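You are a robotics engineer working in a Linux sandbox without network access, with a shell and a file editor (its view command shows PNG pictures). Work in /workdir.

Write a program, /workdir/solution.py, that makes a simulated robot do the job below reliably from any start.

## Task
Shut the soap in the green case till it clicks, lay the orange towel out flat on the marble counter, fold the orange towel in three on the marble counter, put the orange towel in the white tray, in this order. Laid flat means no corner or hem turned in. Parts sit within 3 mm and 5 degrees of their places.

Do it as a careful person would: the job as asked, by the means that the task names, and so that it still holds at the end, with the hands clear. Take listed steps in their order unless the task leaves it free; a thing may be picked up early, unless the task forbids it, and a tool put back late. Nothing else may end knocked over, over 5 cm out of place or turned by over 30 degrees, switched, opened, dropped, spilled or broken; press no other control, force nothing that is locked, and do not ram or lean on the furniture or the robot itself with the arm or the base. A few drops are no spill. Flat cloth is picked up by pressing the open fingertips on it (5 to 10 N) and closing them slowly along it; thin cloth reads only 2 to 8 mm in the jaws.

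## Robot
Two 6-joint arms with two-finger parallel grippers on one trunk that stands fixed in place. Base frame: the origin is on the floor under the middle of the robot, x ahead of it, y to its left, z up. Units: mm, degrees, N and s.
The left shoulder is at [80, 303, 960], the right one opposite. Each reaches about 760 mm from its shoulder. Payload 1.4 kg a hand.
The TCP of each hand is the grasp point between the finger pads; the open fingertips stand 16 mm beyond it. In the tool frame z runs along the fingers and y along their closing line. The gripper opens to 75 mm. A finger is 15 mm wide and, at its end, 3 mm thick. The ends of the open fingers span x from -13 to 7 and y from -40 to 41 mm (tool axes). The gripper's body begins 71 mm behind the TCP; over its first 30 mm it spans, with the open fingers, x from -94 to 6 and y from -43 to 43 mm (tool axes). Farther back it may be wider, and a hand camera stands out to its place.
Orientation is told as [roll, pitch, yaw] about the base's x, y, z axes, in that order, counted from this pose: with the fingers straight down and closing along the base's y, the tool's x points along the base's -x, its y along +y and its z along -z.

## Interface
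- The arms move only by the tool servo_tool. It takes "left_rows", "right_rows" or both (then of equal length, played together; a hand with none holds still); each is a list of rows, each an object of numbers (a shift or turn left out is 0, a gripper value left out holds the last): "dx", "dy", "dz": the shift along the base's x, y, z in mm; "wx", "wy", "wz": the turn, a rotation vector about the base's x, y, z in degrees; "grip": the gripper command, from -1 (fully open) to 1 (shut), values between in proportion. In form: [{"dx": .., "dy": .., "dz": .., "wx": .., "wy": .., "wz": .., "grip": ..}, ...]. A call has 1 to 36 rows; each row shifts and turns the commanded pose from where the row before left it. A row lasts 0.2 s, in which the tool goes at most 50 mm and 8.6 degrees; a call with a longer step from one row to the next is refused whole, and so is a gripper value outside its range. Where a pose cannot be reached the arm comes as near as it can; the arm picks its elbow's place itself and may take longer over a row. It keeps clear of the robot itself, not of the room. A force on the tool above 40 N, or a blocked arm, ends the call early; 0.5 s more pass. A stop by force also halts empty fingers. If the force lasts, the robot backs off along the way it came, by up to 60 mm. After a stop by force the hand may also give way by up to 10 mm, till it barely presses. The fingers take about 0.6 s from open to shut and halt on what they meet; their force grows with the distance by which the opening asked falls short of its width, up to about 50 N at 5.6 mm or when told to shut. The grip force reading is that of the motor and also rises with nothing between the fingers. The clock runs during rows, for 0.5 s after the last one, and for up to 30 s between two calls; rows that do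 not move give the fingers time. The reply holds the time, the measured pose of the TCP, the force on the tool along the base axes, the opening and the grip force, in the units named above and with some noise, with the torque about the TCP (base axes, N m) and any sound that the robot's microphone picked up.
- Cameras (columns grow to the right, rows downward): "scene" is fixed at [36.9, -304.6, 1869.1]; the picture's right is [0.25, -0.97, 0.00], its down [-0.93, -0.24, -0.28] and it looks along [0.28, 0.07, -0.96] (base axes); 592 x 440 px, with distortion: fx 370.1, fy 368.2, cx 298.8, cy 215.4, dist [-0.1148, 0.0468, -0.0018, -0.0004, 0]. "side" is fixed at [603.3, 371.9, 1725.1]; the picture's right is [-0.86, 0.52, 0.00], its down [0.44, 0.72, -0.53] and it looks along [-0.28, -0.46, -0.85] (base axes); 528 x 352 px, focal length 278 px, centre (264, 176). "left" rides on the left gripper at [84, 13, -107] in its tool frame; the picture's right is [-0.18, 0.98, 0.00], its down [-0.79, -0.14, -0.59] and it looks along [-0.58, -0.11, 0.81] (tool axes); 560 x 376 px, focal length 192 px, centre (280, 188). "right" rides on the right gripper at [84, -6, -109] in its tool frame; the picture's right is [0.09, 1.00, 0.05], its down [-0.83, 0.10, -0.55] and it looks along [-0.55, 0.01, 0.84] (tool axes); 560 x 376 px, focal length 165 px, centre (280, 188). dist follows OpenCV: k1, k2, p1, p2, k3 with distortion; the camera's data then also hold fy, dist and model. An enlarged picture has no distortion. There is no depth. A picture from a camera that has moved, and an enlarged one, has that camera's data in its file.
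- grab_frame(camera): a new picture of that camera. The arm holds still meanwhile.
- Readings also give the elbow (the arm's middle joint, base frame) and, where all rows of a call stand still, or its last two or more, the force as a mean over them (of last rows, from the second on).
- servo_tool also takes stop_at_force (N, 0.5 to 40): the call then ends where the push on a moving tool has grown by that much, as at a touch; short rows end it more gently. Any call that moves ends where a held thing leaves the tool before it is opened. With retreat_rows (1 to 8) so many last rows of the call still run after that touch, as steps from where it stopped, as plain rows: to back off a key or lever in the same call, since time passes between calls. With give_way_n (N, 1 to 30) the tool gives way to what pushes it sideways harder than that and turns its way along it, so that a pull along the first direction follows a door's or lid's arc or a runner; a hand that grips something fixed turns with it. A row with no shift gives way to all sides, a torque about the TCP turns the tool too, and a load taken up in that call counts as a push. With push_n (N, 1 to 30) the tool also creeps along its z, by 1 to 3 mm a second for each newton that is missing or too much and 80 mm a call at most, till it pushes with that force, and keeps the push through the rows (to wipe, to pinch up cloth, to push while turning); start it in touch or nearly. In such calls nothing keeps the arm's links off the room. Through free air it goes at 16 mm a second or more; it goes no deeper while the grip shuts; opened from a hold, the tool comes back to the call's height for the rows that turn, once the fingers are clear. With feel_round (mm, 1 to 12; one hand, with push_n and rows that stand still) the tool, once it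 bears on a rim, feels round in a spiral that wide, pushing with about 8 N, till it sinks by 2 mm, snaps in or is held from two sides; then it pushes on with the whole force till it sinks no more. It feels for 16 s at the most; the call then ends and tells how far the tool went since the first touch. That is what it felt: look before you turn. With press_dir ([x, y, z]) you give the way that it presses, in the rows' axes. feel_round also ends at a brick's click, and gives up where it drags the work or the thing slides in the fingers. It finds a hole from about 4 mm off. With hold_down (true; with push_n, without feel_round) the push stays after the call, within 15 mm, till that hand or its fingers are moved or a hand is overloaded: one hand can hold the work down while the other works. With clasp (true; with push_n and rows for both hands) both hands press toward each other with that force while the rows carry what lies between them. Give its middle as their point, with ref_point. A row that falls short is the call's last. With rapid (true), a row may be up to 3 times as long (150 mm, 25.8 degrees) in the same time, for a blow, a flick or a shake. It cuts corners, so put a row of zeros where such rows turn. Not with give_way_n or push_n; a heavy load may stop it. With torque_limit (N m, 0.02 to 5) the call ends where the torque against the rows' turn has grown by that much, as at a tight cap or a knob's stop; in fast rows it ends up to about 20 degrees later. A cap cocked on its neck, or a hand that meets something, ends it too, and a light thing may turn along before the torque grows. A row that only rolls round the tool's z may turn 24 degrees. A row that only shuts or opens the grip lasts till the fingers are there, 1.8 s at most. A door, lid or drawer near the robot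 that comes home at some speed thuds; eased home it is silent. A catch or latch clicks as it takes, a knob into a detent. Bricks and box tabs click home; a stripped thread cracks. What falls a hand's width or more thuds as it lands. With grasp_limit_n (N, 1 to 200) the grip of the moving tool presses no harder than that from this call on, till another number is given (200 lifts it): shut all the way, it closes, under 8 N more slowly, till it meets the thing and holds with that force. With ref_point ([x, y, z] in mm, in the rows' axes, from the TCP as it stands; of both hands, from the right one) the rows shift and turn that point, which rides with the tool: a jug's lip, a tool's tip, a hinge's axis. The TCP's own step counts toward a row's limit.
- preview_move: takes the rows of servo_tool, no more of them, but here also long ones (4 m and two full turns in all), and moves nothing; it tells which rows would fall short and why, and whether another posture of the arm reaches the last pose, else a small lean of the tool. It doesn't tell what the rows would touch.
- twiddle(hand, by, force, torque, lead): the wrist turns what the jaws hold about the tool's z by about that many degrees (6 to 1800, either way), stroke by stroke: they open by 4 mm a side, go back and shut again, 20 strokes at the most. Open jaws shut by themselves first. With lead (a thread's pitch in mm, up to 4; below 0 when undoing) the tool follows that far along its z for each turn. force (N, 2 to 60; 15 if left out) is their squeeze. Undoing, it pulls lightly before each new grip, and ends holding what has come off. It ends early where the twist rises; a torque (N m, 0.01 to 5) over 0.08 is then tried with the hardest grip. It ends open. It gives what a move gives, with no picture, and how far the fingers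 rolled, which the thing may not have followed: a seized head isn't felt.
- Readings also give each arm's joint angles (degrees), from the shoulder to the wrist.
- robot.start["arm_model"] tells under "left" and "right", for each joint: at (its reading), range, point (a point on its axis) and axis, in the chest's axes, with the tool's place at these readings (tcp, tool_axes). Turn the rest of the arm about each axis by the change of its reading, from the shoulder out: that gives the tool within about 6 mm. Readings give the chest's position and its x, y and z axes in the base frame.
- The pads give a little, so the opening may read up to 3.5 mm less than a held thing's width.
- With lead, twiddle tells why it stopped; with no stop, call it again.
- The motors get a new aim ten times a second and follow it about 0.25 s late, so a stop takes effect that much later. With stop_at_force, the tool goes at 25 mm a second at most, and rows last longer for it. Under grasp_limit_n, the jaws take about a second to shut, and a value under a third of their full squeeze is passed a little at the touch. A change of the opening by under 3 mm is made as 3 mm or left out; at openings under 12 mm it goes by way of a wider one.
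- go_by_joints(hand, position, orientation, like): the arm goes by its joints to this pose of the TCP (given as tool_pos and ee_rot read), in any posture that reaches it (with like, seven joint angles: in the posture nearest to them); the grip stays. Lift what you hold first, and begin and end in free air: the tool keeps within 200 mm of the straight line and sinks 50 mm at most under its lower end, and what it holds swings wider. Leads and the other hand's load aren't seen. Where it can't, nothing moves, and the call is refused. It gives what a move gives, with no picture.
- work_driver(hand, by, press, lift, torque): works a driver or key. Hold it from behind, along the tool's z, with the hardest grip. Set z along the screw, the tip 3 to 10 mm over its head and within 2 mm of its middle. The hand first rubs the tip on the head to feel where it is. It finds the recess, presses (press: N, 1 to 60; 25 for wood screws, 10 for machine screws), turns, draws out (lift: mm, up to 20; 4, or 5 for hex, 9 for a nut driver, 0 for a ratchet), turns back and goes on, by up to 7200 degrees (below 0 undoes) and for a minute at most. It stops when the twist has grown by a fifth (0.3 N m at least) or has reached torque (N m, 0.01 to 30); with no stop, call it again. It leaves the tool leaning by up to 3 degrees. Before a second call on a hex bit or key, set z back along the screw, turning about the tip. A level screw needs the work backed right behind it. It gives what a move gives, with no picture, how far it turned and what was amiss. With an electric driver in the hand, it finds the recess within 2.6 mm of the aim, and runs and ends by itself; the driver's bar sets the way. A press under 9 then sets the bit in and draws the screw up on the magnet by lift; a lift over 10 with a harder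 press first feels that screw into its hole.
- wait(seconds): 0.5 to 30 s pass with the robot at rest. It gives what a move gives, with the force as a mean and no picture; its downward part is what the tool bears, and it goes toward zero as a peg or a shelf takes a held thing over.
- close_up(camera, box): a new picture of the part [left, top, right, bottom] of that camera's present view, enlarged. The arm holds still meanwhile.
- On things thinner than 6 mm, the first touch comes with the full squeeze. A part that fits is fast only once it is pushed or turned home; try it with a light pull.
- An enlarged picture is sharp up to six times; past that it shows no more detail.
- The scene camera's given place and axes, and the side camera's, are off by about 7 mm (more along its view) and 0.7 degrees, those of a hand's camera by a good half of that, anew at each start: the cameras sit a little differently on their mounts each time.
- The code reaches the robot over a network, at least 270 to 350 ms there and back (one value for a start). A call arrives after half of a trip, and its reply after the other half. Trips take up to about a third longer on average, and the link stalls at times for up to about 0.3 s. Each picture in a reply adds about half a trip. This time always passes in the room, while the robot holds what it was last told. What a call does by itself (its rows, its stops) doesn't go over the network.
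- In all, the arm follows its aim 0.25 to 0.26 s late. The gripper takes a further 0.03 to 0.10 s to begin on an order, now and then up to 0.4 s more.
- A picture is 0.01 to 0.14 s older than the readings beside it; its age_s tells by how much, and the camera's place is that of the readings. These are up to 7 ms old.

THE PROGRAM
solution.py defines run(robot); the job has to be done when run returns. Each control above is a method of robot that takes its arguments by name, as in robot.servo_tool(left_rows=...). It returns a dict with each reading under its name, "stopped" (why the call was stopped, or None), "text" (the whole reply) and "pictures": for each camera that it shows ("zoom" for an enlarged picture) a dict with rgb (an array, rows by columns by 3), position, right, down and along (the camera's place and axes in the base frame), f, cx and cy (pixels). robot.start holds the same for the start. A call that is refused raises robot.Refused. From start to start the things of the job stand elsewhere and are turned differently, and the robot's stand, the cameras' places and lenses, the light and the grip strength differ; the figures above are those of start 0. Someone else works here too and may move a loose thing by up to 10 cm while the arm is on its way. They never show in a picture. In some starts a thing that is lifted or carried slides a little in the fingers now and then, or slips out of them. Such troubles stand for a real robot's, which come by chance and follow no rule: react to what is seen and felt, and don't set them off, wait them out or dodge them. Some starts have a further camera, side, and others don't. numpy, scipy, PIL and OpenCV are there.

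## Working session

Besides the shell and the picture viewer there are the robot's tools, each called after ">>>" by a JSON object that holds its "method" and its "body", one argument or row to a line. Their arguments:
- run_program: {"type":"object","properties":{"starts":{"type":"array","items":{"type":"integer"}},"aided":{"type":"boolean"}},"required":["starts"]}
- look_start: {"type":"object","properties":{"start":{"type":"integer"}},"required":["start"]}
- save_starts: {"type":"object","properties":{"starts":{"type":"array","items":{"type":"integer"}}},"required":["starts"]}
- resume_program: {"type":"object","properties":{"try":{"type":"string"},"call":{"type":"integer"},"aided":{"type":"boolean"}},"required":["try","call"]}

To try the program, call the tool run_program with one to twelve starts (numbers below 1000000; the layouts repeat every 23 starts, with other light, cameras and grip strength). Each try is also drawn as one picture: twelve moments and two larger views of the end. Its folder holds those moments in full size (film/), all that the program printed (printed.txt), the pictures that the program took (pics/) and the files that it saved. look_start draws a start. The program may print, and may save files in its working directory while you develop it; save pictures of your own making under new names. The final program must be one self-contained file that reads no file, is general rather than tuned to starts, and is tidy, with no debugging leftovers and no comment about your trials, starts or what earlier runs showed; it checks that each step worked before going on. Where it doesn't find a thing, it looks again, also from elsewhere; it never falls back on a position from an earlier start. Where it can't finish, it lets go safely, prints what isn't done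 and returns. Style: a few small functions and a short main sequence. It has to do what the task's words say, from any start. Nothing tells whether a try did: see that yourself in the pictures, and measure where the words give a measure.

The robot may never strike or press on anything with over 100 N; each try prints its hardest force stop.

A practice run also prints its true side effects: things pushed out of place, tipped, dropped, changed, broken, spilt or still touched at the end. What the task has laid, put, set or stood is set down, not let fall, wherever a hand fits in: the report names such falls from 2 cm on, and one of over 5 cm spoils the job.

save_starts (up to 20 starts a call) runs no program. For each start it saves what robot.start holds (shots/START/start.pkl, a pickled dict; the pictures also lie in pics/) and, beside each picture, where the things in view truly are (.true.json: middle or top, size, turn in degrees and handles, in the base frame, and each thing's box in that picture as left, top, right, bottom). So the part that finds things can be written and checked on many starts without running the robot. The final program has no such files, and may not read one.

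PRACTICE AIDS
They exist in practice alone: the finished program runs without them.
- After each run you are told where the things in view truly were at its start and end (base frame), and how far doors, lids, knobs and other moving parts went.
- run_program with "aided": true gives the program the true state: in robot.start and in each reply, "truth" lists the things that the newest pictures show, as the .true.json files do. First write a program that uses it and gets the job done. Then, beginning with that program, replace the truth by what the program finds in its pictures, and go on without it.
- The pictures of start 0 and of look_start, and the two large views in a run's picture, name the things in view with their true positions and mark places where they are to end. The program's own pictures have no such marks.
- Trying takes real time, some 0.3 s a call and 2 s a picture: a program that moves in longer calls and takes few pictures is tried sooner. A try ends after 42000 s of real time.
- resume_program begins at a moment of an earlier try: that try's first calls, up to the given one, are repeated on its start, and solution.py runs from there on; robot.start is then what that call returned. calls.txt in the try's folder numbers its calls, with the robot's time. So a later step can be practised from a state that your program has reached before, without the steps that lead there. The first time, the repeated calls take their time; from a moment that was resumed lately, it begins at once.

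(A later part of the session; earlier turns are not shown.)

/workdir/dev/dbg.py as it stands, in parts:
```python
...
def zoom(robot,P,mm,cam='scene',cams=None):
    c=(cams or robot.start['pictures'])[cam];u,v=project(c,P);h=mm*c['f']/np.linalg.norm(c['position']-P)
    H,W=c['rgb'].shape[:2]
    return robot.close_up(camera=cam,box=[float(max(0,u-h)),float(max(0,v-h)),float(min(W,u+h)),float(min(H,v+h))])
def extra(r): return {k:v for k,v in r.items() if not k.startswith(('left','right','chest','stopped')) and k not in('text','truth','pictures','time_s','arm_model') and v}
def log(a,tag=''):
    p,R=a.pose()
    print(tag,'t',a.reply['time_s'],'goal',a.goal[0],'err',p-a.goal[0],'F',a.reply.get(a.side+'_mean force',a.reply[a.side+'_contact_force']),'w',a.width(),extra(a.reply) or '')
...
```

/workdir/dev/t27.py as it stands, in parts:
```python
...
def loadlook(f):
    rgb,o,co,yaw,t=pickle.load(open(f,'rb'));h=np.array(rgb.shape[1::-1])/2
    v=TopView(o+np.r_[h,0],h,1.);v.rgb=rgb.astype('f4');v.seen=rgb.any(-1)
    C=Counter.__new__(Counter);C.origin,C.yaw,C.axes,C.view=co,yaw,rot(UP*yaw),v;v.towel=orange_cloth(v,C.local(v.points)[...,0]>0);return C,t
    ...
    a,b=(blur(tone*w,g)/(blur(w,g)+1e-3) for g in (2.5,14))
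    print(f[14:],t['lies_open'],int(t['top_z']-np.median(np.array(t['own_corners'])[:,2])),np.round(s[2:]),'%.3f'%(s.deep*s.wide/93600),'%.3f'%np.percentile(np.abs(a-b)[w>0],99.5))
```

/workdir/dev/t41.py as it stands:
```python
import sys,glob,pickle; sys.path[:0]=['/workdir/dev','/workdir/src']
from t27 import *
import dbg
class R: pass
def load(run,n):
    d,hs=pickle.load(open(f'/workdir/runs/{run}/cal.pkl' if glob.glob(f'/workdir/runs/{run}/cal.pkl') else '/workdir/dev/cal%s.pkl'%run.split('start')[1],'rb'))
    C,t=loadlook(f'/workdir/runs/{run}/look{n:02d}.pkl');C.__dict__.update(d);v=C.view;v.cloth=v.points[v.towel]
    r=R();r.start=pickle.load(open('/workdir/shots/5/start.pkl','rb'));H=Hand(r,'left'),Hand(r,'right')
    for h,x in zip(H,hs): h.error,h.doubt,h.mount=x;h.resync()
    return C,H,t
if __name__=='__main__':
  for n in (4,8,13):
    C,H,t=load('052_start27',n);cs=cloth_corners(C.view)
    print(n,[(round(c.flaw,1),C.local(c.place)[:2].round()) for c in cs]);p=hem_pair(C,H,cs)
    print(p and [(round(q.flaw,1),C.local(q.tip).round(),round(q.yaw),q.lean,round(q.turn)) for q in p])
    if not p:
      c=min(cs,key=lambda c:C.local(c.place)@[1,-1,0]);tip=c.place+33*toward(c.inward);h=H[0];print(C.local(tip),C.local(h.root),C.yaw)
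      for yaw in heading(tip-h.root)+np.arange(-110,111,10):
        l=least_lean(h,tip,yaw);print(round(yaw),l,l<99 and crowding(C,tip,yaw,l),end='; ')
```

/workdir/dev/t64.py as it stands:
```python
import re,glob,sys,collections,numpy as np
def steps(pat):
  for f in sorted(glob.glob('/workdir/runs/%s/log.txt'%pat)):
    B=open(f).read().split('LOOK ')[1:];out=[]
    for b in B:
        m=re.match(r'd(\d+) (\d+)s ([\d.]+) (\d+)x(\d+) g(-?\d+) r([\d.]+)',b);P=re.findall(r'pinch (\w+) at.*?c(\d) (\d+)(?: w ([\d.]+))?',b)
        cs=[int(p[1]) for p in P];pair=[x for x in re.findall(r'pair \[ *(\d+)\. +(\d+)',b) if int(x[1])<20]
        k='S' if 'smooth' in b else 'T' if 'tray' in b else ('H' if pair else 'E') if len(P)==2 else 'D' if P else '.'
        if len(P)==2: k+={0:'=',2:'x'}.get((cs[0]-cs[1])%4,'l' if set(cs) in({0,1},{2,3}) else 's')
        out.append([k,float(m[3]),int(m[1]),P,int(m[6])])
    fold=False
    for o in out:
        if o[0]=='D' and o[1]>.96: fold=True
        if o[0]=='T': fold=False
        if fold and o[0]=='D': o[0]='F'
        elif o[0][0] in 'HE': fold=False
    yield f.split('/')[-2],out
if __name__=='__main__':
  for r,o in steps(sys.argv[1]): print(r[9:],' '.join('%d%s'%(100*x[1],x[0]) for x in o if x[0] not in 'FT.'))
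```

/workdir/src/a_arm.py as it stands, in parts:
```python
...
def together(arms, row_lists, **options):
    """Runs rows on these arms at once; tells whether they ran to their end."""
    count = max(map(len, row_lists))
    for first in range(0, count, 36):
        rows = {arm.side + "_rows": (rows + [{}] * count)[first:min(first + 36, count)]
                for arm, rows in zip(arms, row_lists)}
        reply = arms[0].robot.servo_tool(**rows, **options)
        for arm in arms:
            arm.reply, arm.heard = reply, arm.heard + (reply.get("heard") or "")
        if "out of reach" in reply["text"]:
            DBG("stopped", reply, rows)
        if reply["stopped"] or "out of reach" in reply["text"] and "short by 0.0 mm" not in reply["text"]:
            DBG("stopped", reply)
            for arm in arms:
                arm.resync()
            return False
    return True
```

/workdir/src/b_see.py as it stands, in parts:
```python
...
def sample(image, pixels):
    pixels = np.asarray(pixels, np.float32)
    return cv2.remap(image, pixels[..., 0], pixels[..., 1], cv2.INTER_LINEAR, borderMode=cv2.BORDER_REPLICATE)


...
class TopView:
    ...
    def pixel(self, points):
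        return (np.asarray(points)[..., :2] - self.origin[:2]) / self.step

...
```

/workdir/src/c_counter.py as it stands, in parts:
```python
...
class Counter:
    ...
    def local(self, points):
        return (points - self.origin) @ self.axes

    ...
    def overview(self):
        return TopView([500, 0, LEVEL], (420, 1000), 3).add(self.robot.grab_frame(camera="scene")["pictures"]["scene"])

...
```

View /workdir/v/a.png

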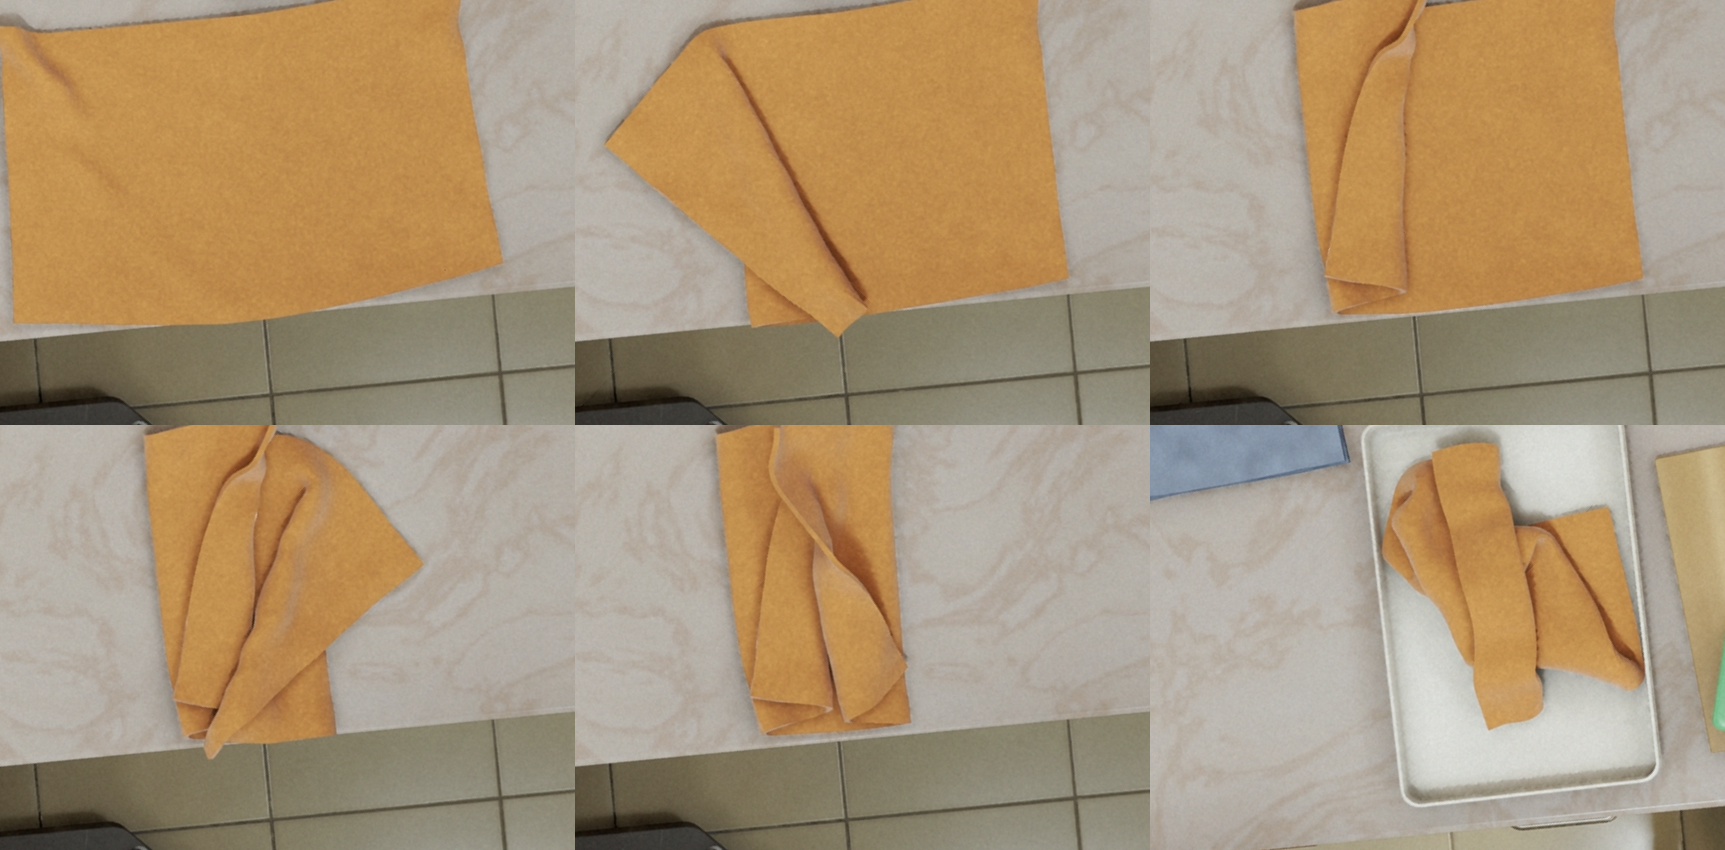

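```bash
cd /workdir/dev && cat > t81.py <<'E'
import sys,cv2,numpy as np
from t64 import steps
rows=[]
for pat in sys.argv[1:]:
  for r,o in steps(pat):
    idx=[i for i,x in enumerate(o) if x[0]=='F']
    if not idx: continue
    ims=[]
    for x in o[idx[0]:idx[0]+5]:
        i=cv2.imread(f'/workdir/runs/{r}/d{x[2]:02d}.png')[60:380,90:510];i=cv2.resize(i,None,fx=.47,fy=.47,interpolation=cv2.INTER_AREA);cv2.putText(i,r.replace('_start',':'),(3,12),0,.4,(255,0,0),1);ims.append(i)
    rows.append(np.hstack(ims+[ims[0]*0]*(5-len(ims))))
rows+=[rows[0]*0]*(len(rows)%2)
cv2.imwrite('/workdir/v/a.png',np.vstack([np.hstack(rows[i:i+2]) for i in range(0,len(rows),2)]))
E
python t81.py '059*' '054*' '053*'; python t64.py '05[349]*'; diff <(sed -n 1,70p ../src_bak4/e_fold.py) <(sed -n 1,70p ../src/e_fold.py)
```

```text
13 34D 50Hx 62Hl 98S 103S
27 32D 34D 38D 47Hl 75Hl 78D 20D 28D 49D 54Ex 56D 46Hx 45D 60Hl
3 33D 35D 46Ex 49D 45Hl 90S 91S 91S 91S 92Hl 95Hl
7 33D 36Ex 57D 51Ex 36Hx 73Hl 93Hl 100S
10 24D 55D 35D 56D 43Ex 61D
14 35D 40Ex 64Hx 63D 40Hl 73S 85Hl 95Hl 98S
15 37D 44Ex 68D 39Ex 55Hl 81Hl
18 35D 42Hl 51Hl 60Hl 67Hl 70D 36Ex 61Hl 79S 89Hl
3 33D 28D 51Ex 56D 55Hl 80D 64Ex 57D 54Hx 66Hl 66D 47Ex 57D 48Hl 86S 89S 94Hl
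45 32D 35Ex 66Hl 97S 102S
115 34D 55Ex 60D 40Ex 61D 38El 34D 41Hl 34D 36D 43Hl 72Hl 79Hl 88Hl 52El 62D 48Hl 84Hl 85Hl 30D 56Hl 60D 66Ex 57D 39Ex 56D 40Ex 51D 51Ex 64D 40Ex 41D 69Ex 63D 38El 36D 50Ex 46D 50Hl 99S 98S 100S 28D 18D 19D 35D 33D 38D 50D 52D 57D 48Hx 59D 48Hl 102S 91Hl 100S 95S 95S 95S 95Hl
116 33D 24D 34D 37D 47Hx 63Hl 98Hl 87Hl 85Hl 87S 88S 87D 37El 73Hl 94S 99S
117 36D 40Ex 60Hl 88S 94S 101S 102S
120 35D 43D 43Ex 67Hl 68D 52Hx 46D 64Hx 72Hx 104S
121 35D 48Ex 55Hl 86S 61Hl 78Hl 89Hl 90Hl 98S 46Hl 60D 51Hl 55D 41Hl 48Hl 59Hl 59D 46El 38D 37Hl 45Hl 45D 37Hl 56Hl
123 35D 51Hl 99S 103S
124 33D 38Ex 50D 42Ex 62Hl 93Hl 99S 102S
126 35D 36D 59Hl 79Hl 91Hl 86Hl 88Hl 87Hl 87Hl 90Hl 89Hl 91Hl 88Hl 87Hl 86Hl 87Hl 87Hl 86Hl 86Hl 89Hl 88Hl 91Hl 87Hl 86Hl
35c35,36
<     return max(shape.gap / 16, abs(shape.deep - WIDTH - 5) / 23, abs(shape.wide - thirds * LENGTH / 3 - 3) / 25) < leeway
---
>     misfit = max(abs(shape.deep - WIDTH - 10), abs(shape.wide - thirds * LENGTH / 3 - 3))
>     return max(shape.gap / 16, misfit / 25) < leeway
70d70
<         bright, red, yellow = shades(view.rgb, counter.behind_edge(view))
```

View /workdir/v/a.png

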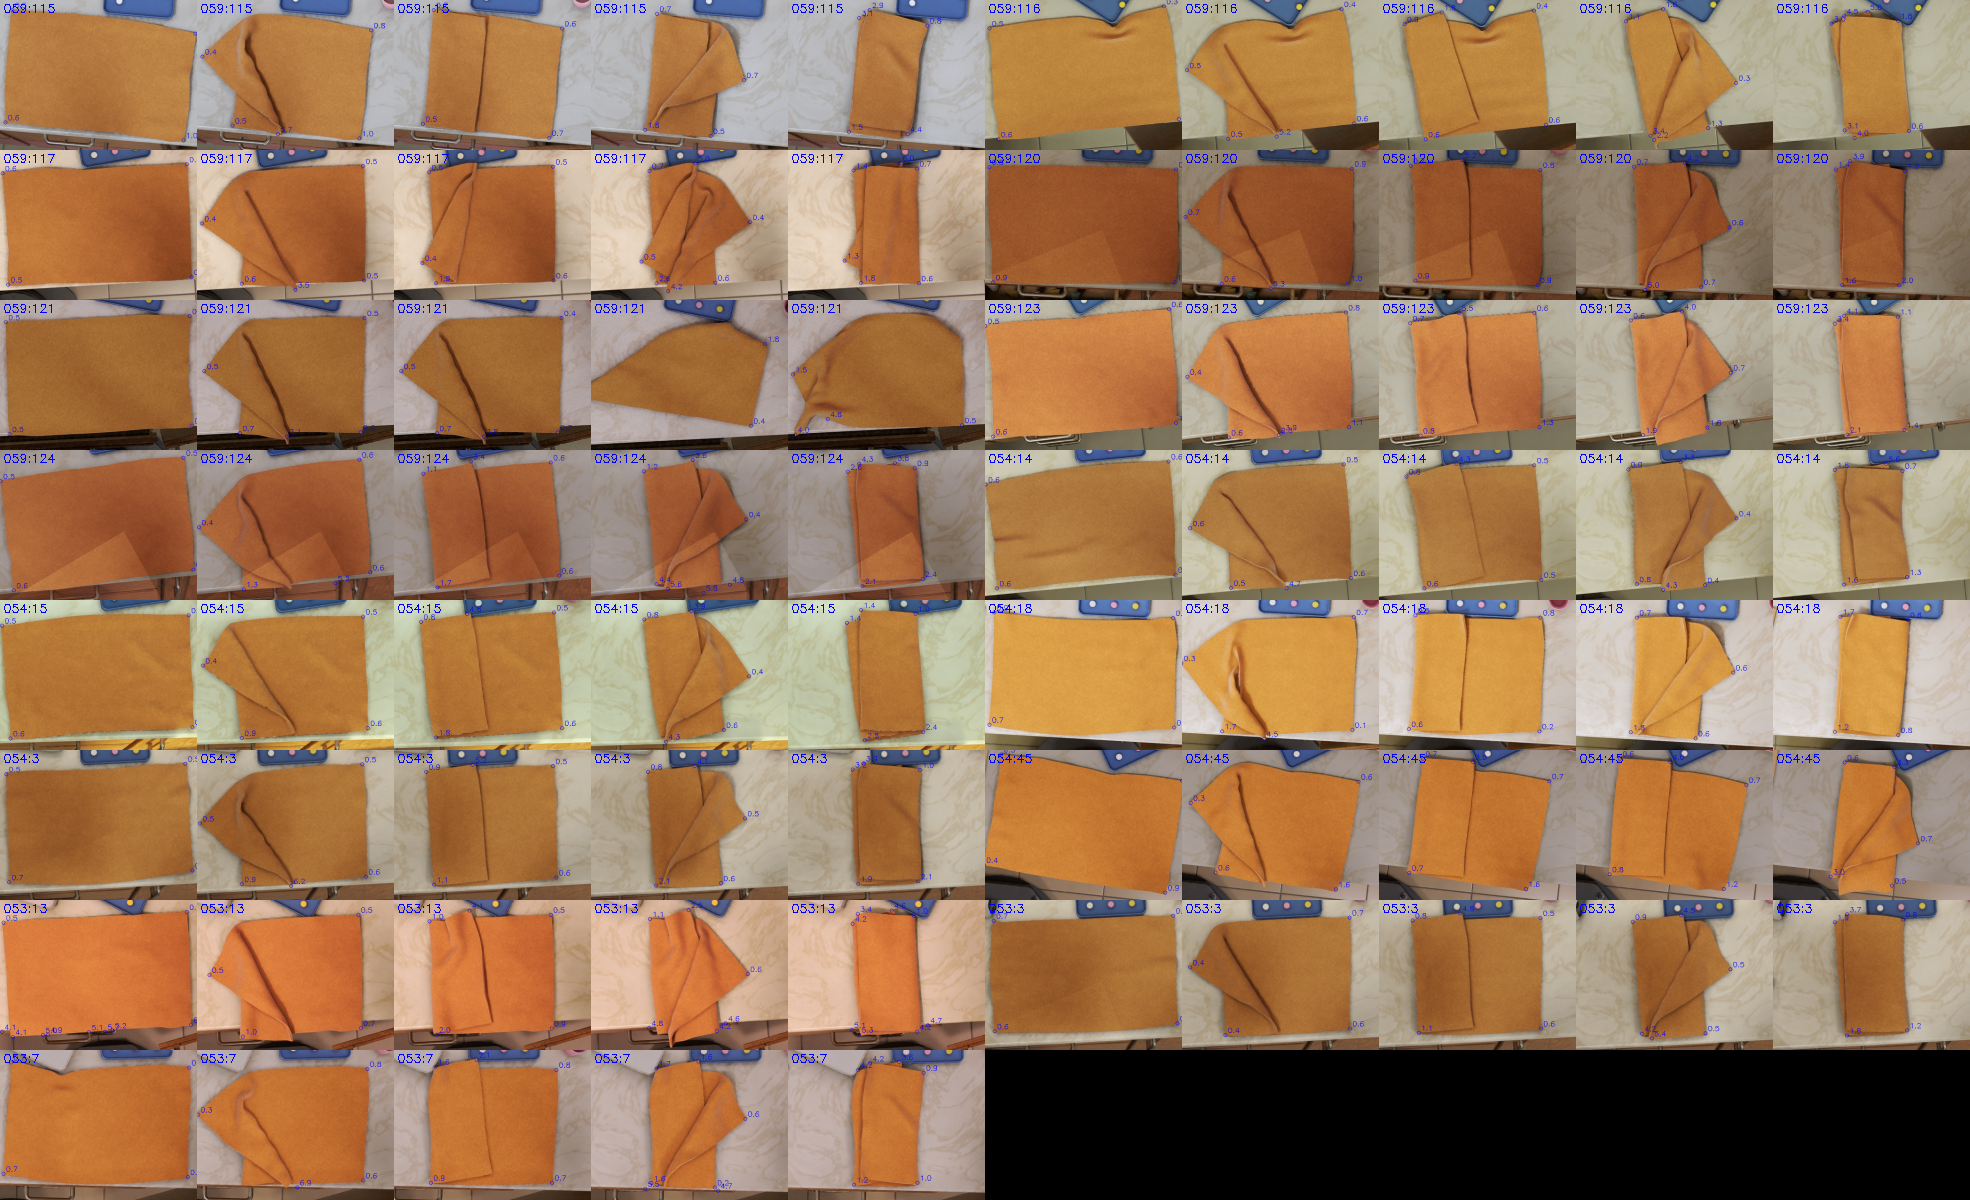

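```bash
cd /workdir/dev && cat > seq.py <<'E'
"""seq.py scale cols RUN:first:last ... -> v/a.png (looks of harness runs)"""
import sys,cv2,numpy as np
from t64 import steps
s=float(sys.argv[1]);c=int(sys.argv[2]);ims=[]
for a in sys.argv[3:]:
  pat,f,l=(a+':0:999').split(':')[:3]
  for r,o in steps(pat):
    for n,x in list(enumerate(o))[int(f):int(l)]:
        i=cv2.imread(f'/workdir/runs/{r}/d{x[2]:02d}.png')[50:390,50:550];i=cv2.resize(i,None,fx=s,fy=s,interpolation=cv2.INTER_AREA);cv2.putText(i,'%s/%d %d%s'%(r[9:],n+1,100*x[1],x[0]),(3,12),0,.45,(255,0,0),1);ims.append(i)
ims+=[ims[0]*0]*(-len(ims)%c)
cv2.imwrite('/workdir/v/a.png',np.vstack([np.hstack(ims[i:i+c]) for i in range(0,len(ims),c)]))
E
python seq.py .62 6 '059_start126:2:14' '059_start116:5:11'; grep -A3 "^LOOK" ../runs/059_start126/log.txt | grep "LOOK" | sed -n 3,14p | cut -c1-130; grep room ../runs/059_start1{26,16}/log.txt
```

```text
LOOK d21 297s 0.59 152x375 g34 r0.20 0.56 [[34, -177, -4], [191, -416, 2], [-11, -312, -3], [98, 8, 1]]
LOOK d22 357s 0.79 201x366 g25 r0.27 0.75 [[123, -26, -3], [164, -387, 1], [-9, -395, -4], [-14, -27, -7]]
LOOK d23 428s 0.91 220x393 g8 r0.09 0.87 [[182, -14, -3], [229, -403, 0], [-10, -379, -3], [46, 9, -1]]
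LOOK d24 497s 0.86 212x384 g13 r0.13 0.83 [[183, -8, -3], [242, -394, -3], [0, -384, -3], [59, 6, -1]]
LOOK d25 546s 0.88 214x391 g6 r0.08 0.83 [[186, -8, -4], [234, -398, -3], [-9, -365, -3], [51, 13, 2]]
LOOK d26 617s 0.87 215x386 g14 r0.09 0.83 [[192, -33, -3], [238, -399, -1], [-1, -386, -3], [50, 3, -3]]
LOOK d27 665s 0.87 215x387 g14 r0.09 0.83 [[189, -27, -4], [229, -404, -1], [-13, -367, -4], [46, 5, 1]]
LOOK d28 729s 0.90 218x388 g9 r0.10 0.86 [[192, -37, -4], [239, -404, -3], [3, -385, -3], [52, 6, 0]]
LOOK d29 777s 0.89 219x387 g11 r0.08 0.84 [[189, -31, -4], [232, -407, -3], [-8, -365, -4], [50, 9, -1]]
LOOK d30 846s 0.91 218x396 g7 r0.09 0.87 [[192, -39, -4], [230, -409, 0], [-5, -383, -4], [51, 7, -1]]
LOOK d31 909s 0.88 211x395 g9 r0.09 0.84 [[193, -36, -4], [231, -403, -3], [-3, -381, -4], [59, 7, -1]]
LOOK d32 972s 0.87 209x391 g8 r0.09 0.83 [[198, -47, -4], [240, -396, -3], [2, -386, -3], [55, 3, -2]]
../runs/059_start126/log.txt:room 27.0 -203.0 232.0 robot [-227.3  -14.9 -765. ]
../runs/059_start116/log.txt:room 171.0 -59.0 232.0 robot [-453.4   45.9 -765. ]
```

View /workdir/v/a.png

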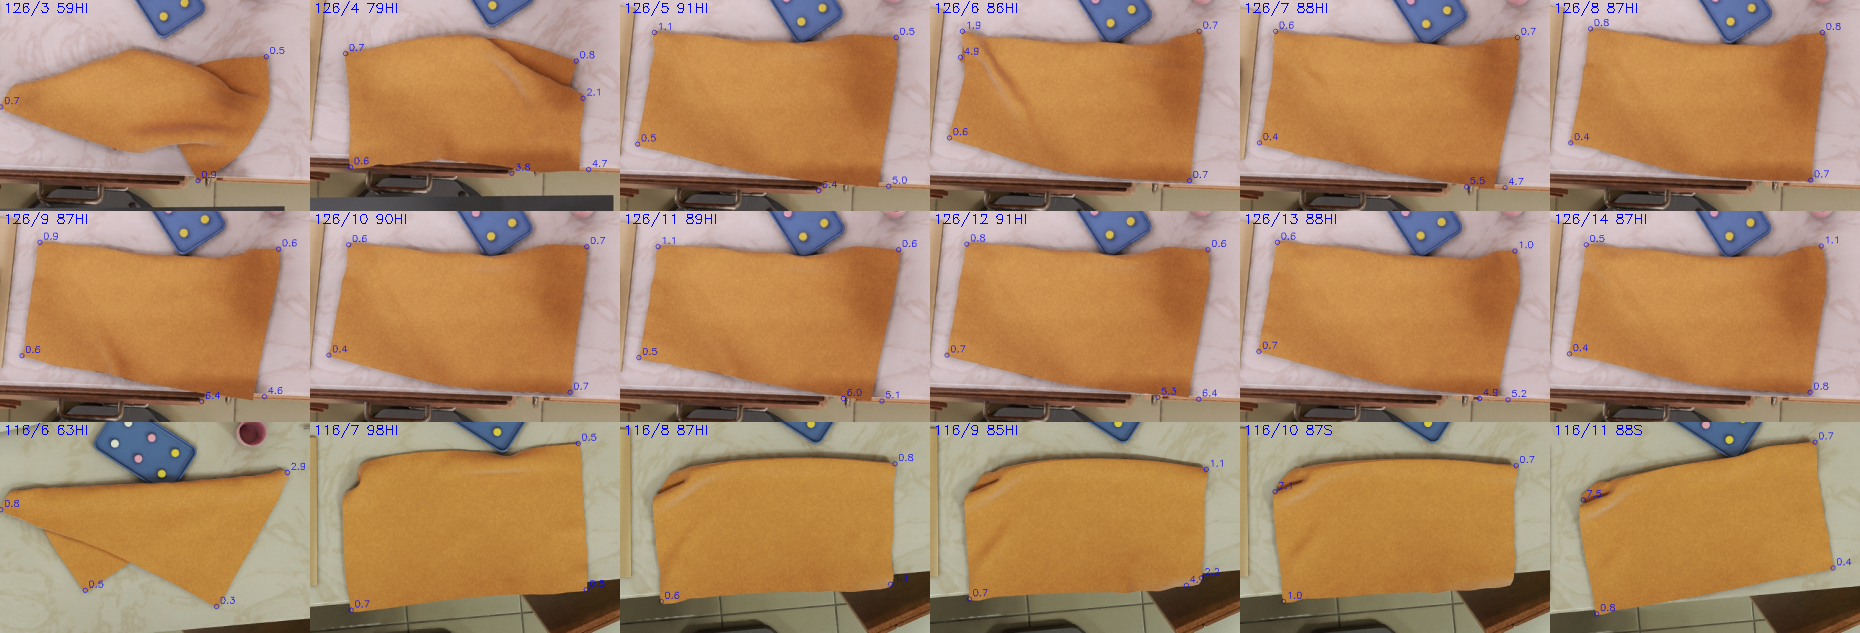

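```bash
cd /workdir/dev && cat > t82.py <<'E'
import re,glob,sys,numpy as np
for f in sorted(glob.glob('/workdir/runs/%s/log.txt'%sys.argv[1])):
    T=open(f).read();B=T.split('LOOK ')[1:];m=re.search(r'room \S+ \S+ (\S+) robot \[ *(\S+)',T)
    if not m: continue
    for a,b in zip(B,B[1:]):
        P=re.findall(r'pinch (\w+) at \[ *(\S+) +(\S+?) *\].*?c(\d) (\d+)(?: w ([\d.]+))?',a)
        if len(P)!=2 or {int(p[3]) for p in P} not in({0,1},{2,3}) or 'stopped' in a: continue
        try: c=np.array(eval(b.split('\n')[0][b.index('[['):]))
        except: continue
        held=[int(p[3]) for p in P];free=[3-h for h in held];s0,s1=(float(x.split()[2]) for x in(a,b))
        if s0<float(sys.argv[2]): continue
        print(f.split('/')[-2].replace('_start',':'),'far',m[1][:3],'rob',m[2][:4],'TOW' if c[held,0].mean()<c[free,0].mean() else 'away',s0,s1,'held',c[held,0],'free',c[free,0],[int(p[4]) for p in P],*[p[5] for p in P],re.findall(r'\| (\d+) -?\d+\n',a)[-1:])
E
python t82.py '05[1-9]*' 0.55 | grep -v ":126" | sort -k6,6 -k5,5 | tr -d "[]',"
```

```text
053:3 far 252 rob -217 TOW 0.92 0.95 held 22 21 free 241 253 21 34 4.3 4.3 348
054:3 far 252 rob -217 TOW 0.55 0.8 held 27  2 free 168 176 31 29 6.6 5.5 336
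059:121 far 240 rob -217 TOW 0.55 0.86 held  8 -6 free 244 186 26 33 4.6 6.1 350
059:121 far 240 rob -217 TOW 0.78 0.89 held 16  1 free 181 231 27 23 7.6 4.2 340
059:121 far 240 rob -217 TOW 0.89 0.9 held 17 -3 free 199 194 38 23 8.4 6.1 310
059:121 far 240 rob -217 TOW 0.9 0.98 held  6 11 free 242 247 31 23 4.6 5.7 329
059:124 far 258 rob -263 TOW 0.62 0.93 held  8 21 free 181 256 39 29 4.4 5.5 356
059:124 far 258 rob -263 TOW 0.93 0.99 held 13 -6 free 230 230 38 27 4.6 5.7 360
059:117 far 245 rob -265 TOW 0.6 0.88 held 16 10 free 195 251 41 25 5.9 4.6 341
053:13 far 232 rob -283 TOW 0.62 0.98 held -33 -30 free 193 207 39 48 6.2 6.6 364
054:14 far 232 rob -293 TOW 0.95 0.98 held 23 11 free 245 256 27 27 4.3 5.5 368
053:7 far 232 rob -308 TOW 0.73 0.93 held  6 -6 free 216 227 30 43 6.1 5.2 349
052:5 far 232 rob -317 TOW 0.64 0.93 held -12 -16 free 174 223 53 33 4.4 5.2 346
059:120 far 258 rob -332 TOW 0.67 0.68 held 17 -3 free -34 220 60 46 7.5 5.1 380
054:18 far 257 rob -337 TOW 0.61 0.79 held 1 1 free 236 130 37 38 4.2 8.8 360
054:18 far 257 rob -337 TOW 0.67 0.7 held 12  0 free 236  87 45 26 5.8 7.0 348
059:115 far 232 rob -337 TOW 0.57 0.6 held  -4 104 free 146  90 11 80 5.5 8.6 380
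059:115 far 232 rob -337 TOW 0.79 0.88 held 0 2 free 174 242 26 40 7.0 6.2 337
059:115 far 232 rob -337 TOW 0.84 0.85 held 4 0 free 155 230 28 38 7.4 3.9 341
059:115 far 232 rob -337 TOW 0.85 1.01 held 11  4 free 252 234 29 40 6.6 5.5 352
059:115 far 232 rob -337 TOW 0.91 1.0 held  4 -6 free 241 225 28 40 4.7 5.9 344
059:115 far 232 rob -337 TOW 0.95 1.01 held 0 4 free 232 239 28 41 5.9 5.1 344
053:27 far 253 rob -374 TOW 0.75 0.78 held 8 2 free 167 234 35 27 5.9 4.2 317
054:45 far 232 rob -407 TOW 0.66 0.97 held -24 -19 free 206 219 31 33 5.8 6.1 359
054:15 far 258 rob -443 TOW 0.55 0.81 held -9 -3 free 160 230 57 49 7.7 6.1 316
054:15 far 258 rob -443 TOW 0.81 1.05 held -16  -6 free 222 228 61 42 5.1 4.5 351
059:116 far 232 rob -453 TOW 0.63 0.98 held -10  -2 free 188 234 42 21 5.5 5.2 360
059:116 far 232 rob -453 TOW 0.73 0.94 held -9 -8 free 215 218 34 26 5.0 4.8 379
059:116 far 232 rob -453 TOW 0.85 0.87 held  -9 -10 free 179 161 33 29 6.2 5.6 333
059:116 far 232 rob -453 TOW 0.98 0.87 held  -9 -10 free 171 165 33 23 6.7 5.0 344
054:3 far 252 rob -217 away 0.66 0.66 held 211 171 free 103 118 31 51 7.0 8.2 362
054:3 far 252 rob -217 away 0.94 1.0 held 267 261 free 31 30 42 53 5.1 5.9 361
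059:121 far 240 rob -217 away 0.57 1.0 held 266 291 free 26 65 38 22 4.2 8.4 350
059:121 far 240 rob -217 away 0.59 0.59 held 200   3 free   9 175 36 27 2.7 4.9 447
054:14 far 232 rob -293 away 0.85 0.95 held 263 226 free 27 62 45 13 5.1 5.1 372
053:7 far 232 rob -308 away 0.93 1.0 held 245 238 free 7 9 26 27 5.2 5.2 350
054:18 far 257 rob -337 away 0.89 1.01 held 248 258 free  9 26 41 18 5.4 4.2 364
052:27 far 253 rob -374 away 0.85 0.85 held 196 213 free  4 61 35 18 8.0 7.3 343
```

```bash
cd /workdir/dev && cat t27.py | head -20; cat > t83.py <<'E'
import sys,cv2,numpy as np,re,pickle
from t64 import steps
from t41 import *
ims=[]
for pat in sys.argv[1:]:
  for r,o in steps(pat):
    idx=[i for i,x in enumerate(o) if x[0]=='F']
    if not idx: continue
    B=open(f'/workdir/runs/{r}/log.txt').read().split('LOOK ')[1:];fs=sorted(glob.glob(f'/workdir/runs/{r}/look*.pkl'),key=lambda f:int(re.findall(r'\d+',f)[-1]))
    i=idx[0];print(r.replace('_start',':'),*[re.sub(r' +',' ',re.search(r'pinch (.*)',B[k])[1]) for k in(i,) if 'pinch' in B[k]],end=' ')
    C,t=loadlook(fs[i]);c0=C.local(np.array(t['own_corners']));k=np.argmin(c0@[1,-1,0])
    pair=[]
    for j in(i+1,i+2):
        C,t=loadlook(fs[j]);v=C.view;print((C.local(np.array(t['own_corners']))[k]-c0[k]).astype(int),end=' ')
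        d,s=np.meshgrid(np.arange(90,-30,-.6),np.arange(-110,-290,-.6),indexing='ij');P=C.origin+np.stack([d+c0[k,0],s+c0[k,1],0*d],-1)@C.axes.T
        im=sample(v.rgb,v.pixel(P)).astype('u1')[...,::-1].copy();cv2.putText(im,r.replace('_start',':'),(3,14),0,.5,(255,0,0),1);pair.append(im)
    print();ims.append(np.hstack(pair))
ims+=[ims[0]*0]*(-len(ims)%3)
cv2.imwrite('/workdir/v/a.png',np.vstack([np.hstack(ims[i:i+3]) for i in range(0,len(ims),3)]))
E
python t83.py '059*' '054*' '053*'
```

```text
import sys,glob,pickle; sys.path[:0]=['/workdir/dev','/workdir/src']
from f_soap import *
def loadlook(f):
    rgb,o,co,yaw,t=pickle.load(open(f,'rb'));h=np.array(rgb.shape[1::-1])/2
    v=TopView(o+np.r_[h,0],h,1.);v.rgb=rgb.astype('f4');v.seen=rgb.any(-1)
    C=Counter.__new__(Counter);C.origin,C.yaw,C.axes,C.view=co,yaw,rot(UP*yaw),v;v.towel=orange_cloth(v,C.local(v.points)[...,0]>0);return C,t
if __name__=='__main__':
  for f in sorted(glob.glob('/workdir/runs/0[123]*/look*.pkl')):
    try: t=pickle.load(open(f,'rb'))[4]
    except Exception: continue
    if not t or t['lies_open']<.8: continue
    C,t=loadlook(f);v=C.view;s=rectangle(C);w=np.float32(grown(v.towel,-6));tone=np.log(v.rgb[...,1]+6)
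    a,b=(blur(tone*w,g)/(blur(w,g)+1e-3) for g in (2.5,14))
    print(f[14:],t['lies_open'],int(t['top_z']-np.median(np.array(t['own_corners'])[:,2])),np.round(s[2:]),'%.3f'%(s.deep*s.wide/93600),'%.3f'%np.percentile(np.abs(a-b)[w>0],99.5))
059:115 right at [ 30. -141.] yaw -10 lean 0 err [ 1. -0.2 4.5] 8.5 c2 19 w 5.9 [ -13 -217   13] [ -10 -220    5] 
059:116 left at [ 10. 108.] yaw 2 lean 0 err [-0.7 -1.3 2.3] 5.1 c1 25 w 3.9 [   0 -215   18] [  31 -238    2] 
059:117 right at [23. 7.] yaw -2 lean 0 err [1.5 1.6 2.4] 6.6 c3 24 w 4.1 [ -16 -231   28] [  44 -102   -2] 
059:120 right at [14. -3.] yaw -3 lean 0 err [ 1.9 -1.1 3.4] 6.8 c0 42 w 3.7 [  -4 -219   10] [  26 -238    1] 
059:121 right at [ 10. 139.] yaw -1 lean 0 err [0.3 0.8 8.8] 8.4 c0 26 w 6.1 [ -29 -214   13] [ -29 -214   13] 
059:123 right at [10. 90.] yaw 1 lean 0 err [ 2.7 -0.5 7.1] 7.2 c3 19 w 6.2 [ -26 -231   18] [   0 -252    5] 
059:124 right at [ 13. -12.] yaw 4 lean 0 err [-0.4 -0.5 2.2] 6.5 c0 29 w 6.7 [ -16 -211   16] [  13 -233    6] 
054:14 right at [25. 99.] yaw 1 lean 0 err [1. 0.8 8.6] 7.6 c0 21 w 3.8 [ -17 -231   32] [   9 -257    3] 
054:15 right at [ 22. -46.] yaw 0 lean 0 err [-2.1 0.8 2.9] 6.3 c3 52 w 7.7 [   7 -226   17] [  24 -239    5] 
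054:18 right at [24. 76.] yaw -6 lean 0 err [2.1 1.9 6.7] 6.2 c0 35 w 6.3 [ -16 -207   17] [   1 -221    8] 
054:3 right at [ 26. -139.] yaw -1 lean 0 err [-0.3 -0.5 3.6] 12.1 c0 17 w 3.9 [ -23 -223   15] [  -5 -237    4] 
054:45 right at [ 11. -36.] yaw -13 lean 0 err [-1.8 -2.6 1.8] 5.6 c0 23 w 6.5 [ -25 -224   10] [  -3 -237    6] 
053:13 right at [10. 98.] yaw -3 lean 0 err [-0.4 1.3 7.6] 8.8 c3 42 w 3.9 [ -22 -233   10] [  15 -251    8] 
053:3 right at [ 38. -113.] yaw -2 lean 0 err [-0.8 -0.8 3.1] 11.5 c1 10 w 7.8 [ -14 -226   13] [  -2 -238    4] 
053:7 right at [21. 32.] yaw -5 lean 0 err [-0. 0.4 4.9] 6.8 c2 27 w 3.8 [ -22 -215   26] [  12 -253   10] 
```

View /workdir/v/a.png

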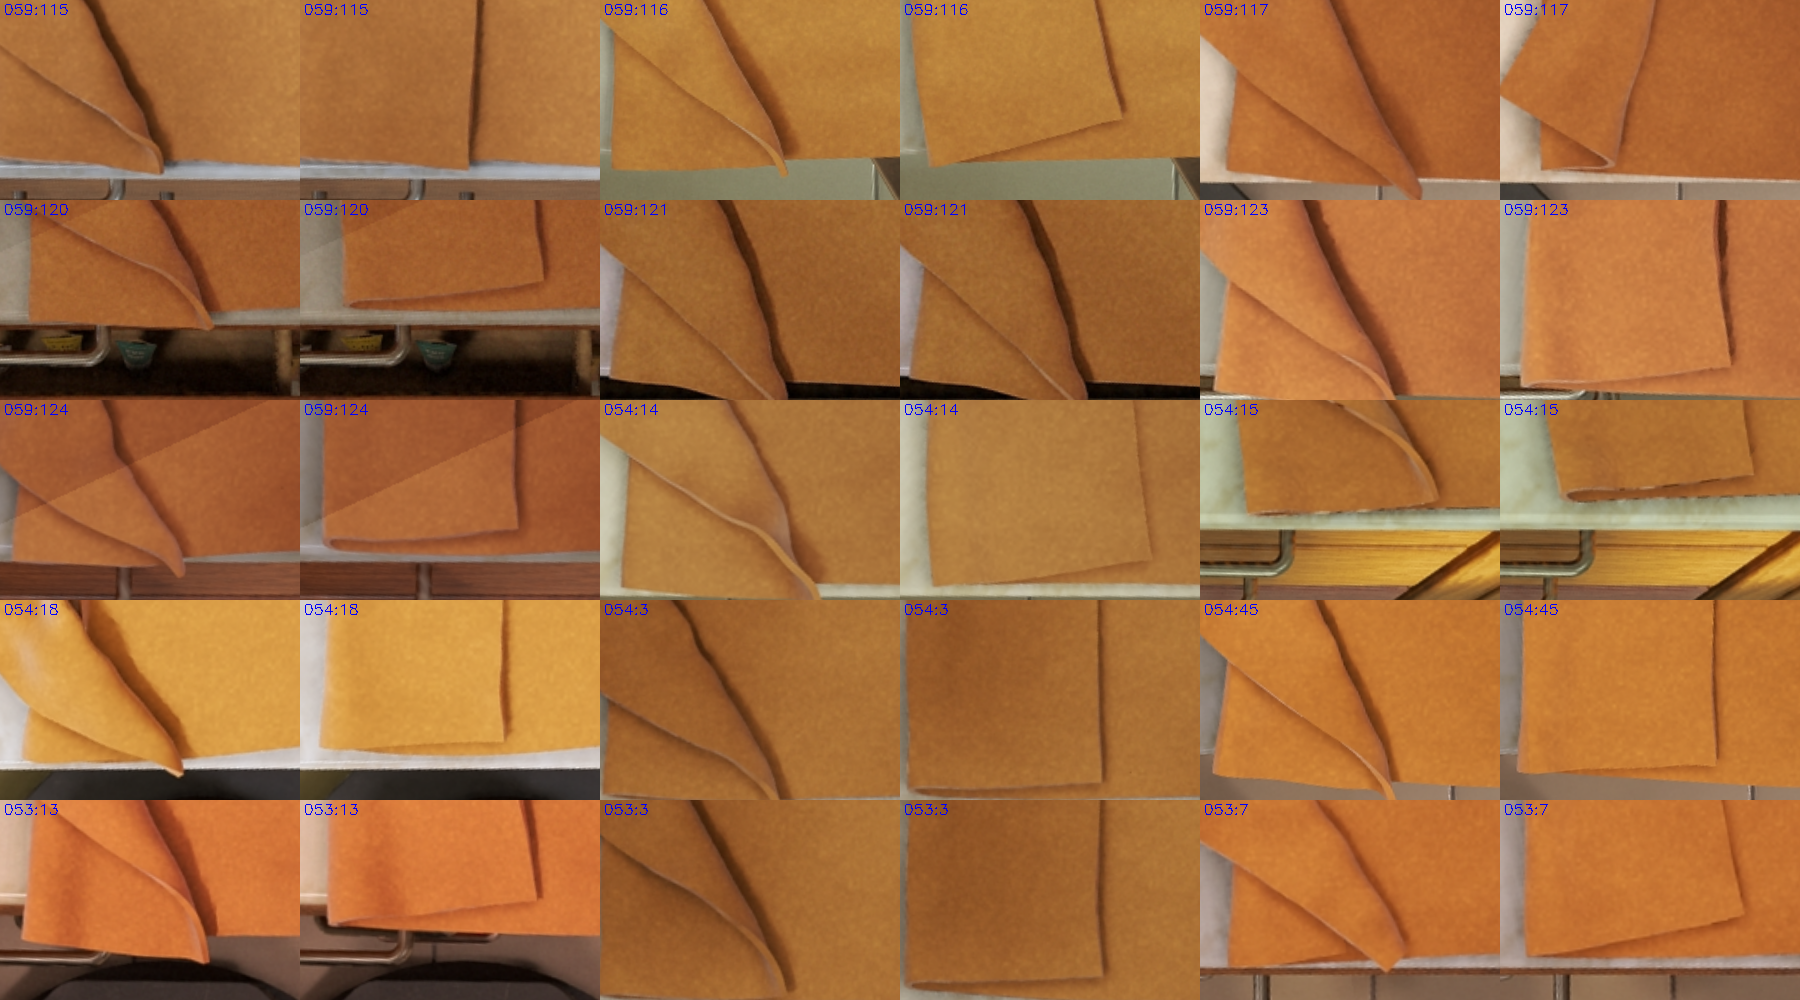

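```bash
cd /workdir && cat dev/h_base.py dev/mk.sh dev/dbg.py; grep -n "LOOK" runs/059_start117/log.txt | cut -c1-60; awk '$2>590 && $2<700' runs/059_start117/calls.txt | tr '\n' ';' | sed 's/servo_tool/m/g;s/close_up/z/g;s/grab_frame/G/g;s/ s / /g'; grep -n "grab_frame" runs/074_start127/calls.txt | sed -n 8,30p | tr '\n' ';' | sed 's/grab_frame//g'
```

```text
import sys; sys.path[:0]=['/workdir/dev','/workdir/src']
from g_main import *
from hooks import wrap,S
import pickle,dbg
def setup(robot):
    H=Hand(robot,'left'),Hand(robot,'right');together(H,[[grip_row(75)]]*2)
    if robot.start['time_s']>5:
        d,hs=pickle.load(open('/workdir/dev/cal%d.pkl'%dbg.startno(),'rb'));C=Counter.__new__(Counter);C.__dict__.update(d,robot=robot,hands=H)
        for h,x in zip(H,hs): h.error,h.doubt,h.mount=x;h.resync()
        C.look();S['C']=C;H[0].post=H[1].post=C.find_post()
        return C,H
    C=S['C']=Counter(robot,H)
    for h in H: calibrate(C,h)
    pickle.dump(({k:v for k,v in C.__dict__.items() if k not in('robot','hands','view')},[(h.error,h.doubt,h.mount) for h in H]),open('cal.pkl','wb'))
    print('room',C.end.round(),C.middle.round(),C.far.round(),'robot',C.local(np.zeros(3)))
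    return C,H
#!/bin/bash
cat > /workdir/solution.py <<F
import sys; sys.path[:0]=['/workdir/dev','/workdir/src']
from h_base import *
from x_stack2 import trial,relay
@wrap
def run(robot):
    C,H=setup(robot)
    $1
F
import numpy as np,cv2,pickle,time
from geo import project
np.set_printoptions(suppress=True,linewidth=200,precision=1)
def things(r):
    T={}
    for t in r.get('truth',[]): T[t['name']+('T' if 'top' in t else '')]=t
    return T
def zoom(robot,P,mm,cam='scene',cams=None):
    c=(cams or robot.start['pictures'])[cam];u,v=project(c,P);h=mm*c['f']/np.linalg.norm(c['position']-P)
    H,W=c['rgb'].shape[:2]
    return robot.close_up(camera=cam,box=[float(max(0,u-h)),float(max(0,v-h)),float(min(W,u+h)),float(min(H,v+h))])
def extra(r): return {k:v for k,v in r.items() if not k.startswith(('left','right','chest','stopped')) and k not in('text','truth','pictures','time_s','arm_model') and v}
def log(a,tag=''):
    p,R=a.pose()
    print(tag,'t',a.reply['time_s'],'goal',a.goal[0],'err',p-a.goal[0],'F',a.reply.get(a.side+'_mean force',a.reply[a.side+'_contact_force']),'w',a.width(),extra(a.reply) or '')
def tw(r):
    t=things(r).get('orange towel')
    if t: print('   towel',np.array(t['own_corners']).astype(int).tolist(),t['lies_open'],t['top_z'])
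    return t
import os
def startno(): return int(os.getcwd().split('start')[-1].split('_')[0])
class CF:
    def __init__(s,T):
        s.o=np.array(T['marble counterT']['top']);s.yaw=T['marble counterT']['yaw']+90;a=np.radians(s.yaw);s.R=np.array([[np.cos(a),-np.sin(a),0],[np.sin(a),np.cos(a),0],[0,0,1]])
    def __call__(s,x,y,z=0): return s.o+s.R@[x,y,z]
    def inv(s,p): return (np.array(p)-s.o)@s.R
_n=[0]
def draw(view,tag,corners=(),poly=None):
    im=view.rgb.astype('u1').copy()
    if getattr(view,'towel',None) is not None:
        cs,_=cv2.findContours(view.towel.astype('u1'),cv2.RETR_EXTERNAL,cv2.CHAIN_APPROX_NONE)
    if poly is not None: cv2.polylines(im,[view.pixel(poly).round().astype('i4')],True,(0,120,0),1)
    im=np.ascontiguousarray(im.transpose(1,0,2)[::-1,::-1]);H,W=im.shape[:2]
    for c in corners:
        x,y=view.pixel(c[1]);p=(int(W-1-y),int(H-1-x));cv2.circle(im,p,4,(0,0,255),1);cv2.putText(im,'%.1f'%c[0],(p[0]+5,p[1]-5),0,.5,(0,0,255),1)
    cv2.putText(im,f'{startno()} {tag}',(5,20),0,.7,(0,0,0),2)
    _n[0]+=1;cv2.imwrite(f'd{_n[0]:02d}.png',im[...,::-1])
def snap(robot,tag,P=None,mm=330):
    cam='side' if 'side' in robot.start['pictures'] else 'scene'
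    r=zoom(robot,P,mm,cam);im=r['pictures']['zoom']['rgb'].copy();cv2.putText(im,f'{startno()} {tag}',(5,20),0,.7,(0,0,0),2)
    _n[0]+=1;cv2.imwrite(f'd{_n[0]:02d}.png',im[...,::-1]);return r
def hsnap(h,tag,m=60):
    im=h.picture(np.array([[0,-30.,0],[0,30,0]]),m)['rgb'].copy();cv2.putText(im,f'{startno()} {tag}',(5,40),0,.7,(0,0,0),2)
    _n[0]+=1;cv2.imwrite(f'd{_n[0]:02d}.png',im[...,::-1])
29:LOOK d22 199s 0.36 220x163 g32 r0.57 0.36 [[133, -305, 11
32:LOOK d23 249s 0.40 111x359 g18 r0.30 0.41 [[17, -172, 11]
45:LOOK d24 323s 0.60 163x373 g42 r0.14 0.6 [[82, -114, 11],
56:LOOK d25 391s 0.88 218x377 g5 r0.28 0.86 [[195, 33, 11], 
60:LOOK d26 415s 0.94 234x372 g10 r0.24 0.92 [[195, 33, 11],
64:LOOK d27 442s 1.01 245x386 g5 r0.04 1.0 [[238, 30, 11], [
68:LOOK d28 467s 1.02 246x386 g3 r0.04 0.99 [[239, 31, 11], 
72:LOOK d29 491s 1.02 244x391 g2 r0.04 1.0 [[258, 30, 11], [
75:LOOK d30 523s 0.77 238x302 g29 r0.30 0.76 [[147, -10, 11]
78:LOOK d31 554s 0.70 247x264 g7 r0.20 0.69 [[267, -194, 41]
81:LOOK d32 584s 0.43 237x173 g32 r0.33 0.43 [[266, -195, 42
84:LOOK d33 615s 0.37 249x137 g10 r0.18 0.36 [[267, -200, 36
89:LOOK d34 661s 0.34 241x129 g18 r0.22 0.33 [[319, 343, 33]
93:LOOK d35 695s 0.34 241x130 g15 r0.30 0.33 [[308, 334, 39]
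337 592.3 m;338 592.6 G;339 594.4 m;340 595.6 m;341 596.9 m;342 598.6 m;343 601.5 m;344 606.4 m;345 608.4 m;346 610.1 m;347 615.0 m;348 615.4 G;349 616.0 z;350 616.6 z;351 617.1 z;352 617.8 z;353 618.3 G;354 619.1 z;355 628.1 m;356 628.5 G;357 630.1 m;358 631.3 m;359 632.6 m;360 634.1 m;361 637.0 m;362 645.0 m;363 649.9 m;364 652.5 m;365 654.4 m;366 661.5 m;367 661.9 G;368 662.5 z;369 663.0 z;370 663.7 z;371 664.2 z;372 664.9 z;373 666.1 G;374 670.6 m;375 671.0 G;376 672.5 m;377 674.1 m;378 677.4 m;379 685.5 m;380 687.0 m;381 689.7 m;382 691.5 m;383 695.4 m;384 695.8 G;385 696.4 z;386 697.0 z;387 697.6 z;388 698.2 z;389 698.9 z;131:131 226.1 s ;156:156 274.2 s ;195:195 332.4 s ;200:200 335.2 s ;201:201 335.7 s ;207:207 348.2 s ;218:218 378.9 s ;224:224 387.4 s ;230:230 401.2 s ;252:252 447.5 s ;258:258 457.2 s ;263:263 474.3 s ;281:281 509.3 s ;287:287 517.9 s ;292:292 534.7 s ;308:308 572.8 s ;314:314 580.8 s ;322:322 601.5 s ;328:328 610.5 s ;338:338 634.3 s ;344:344 641.6 s ;352:352 662.5 s ;358:358 670.5 s ;
```

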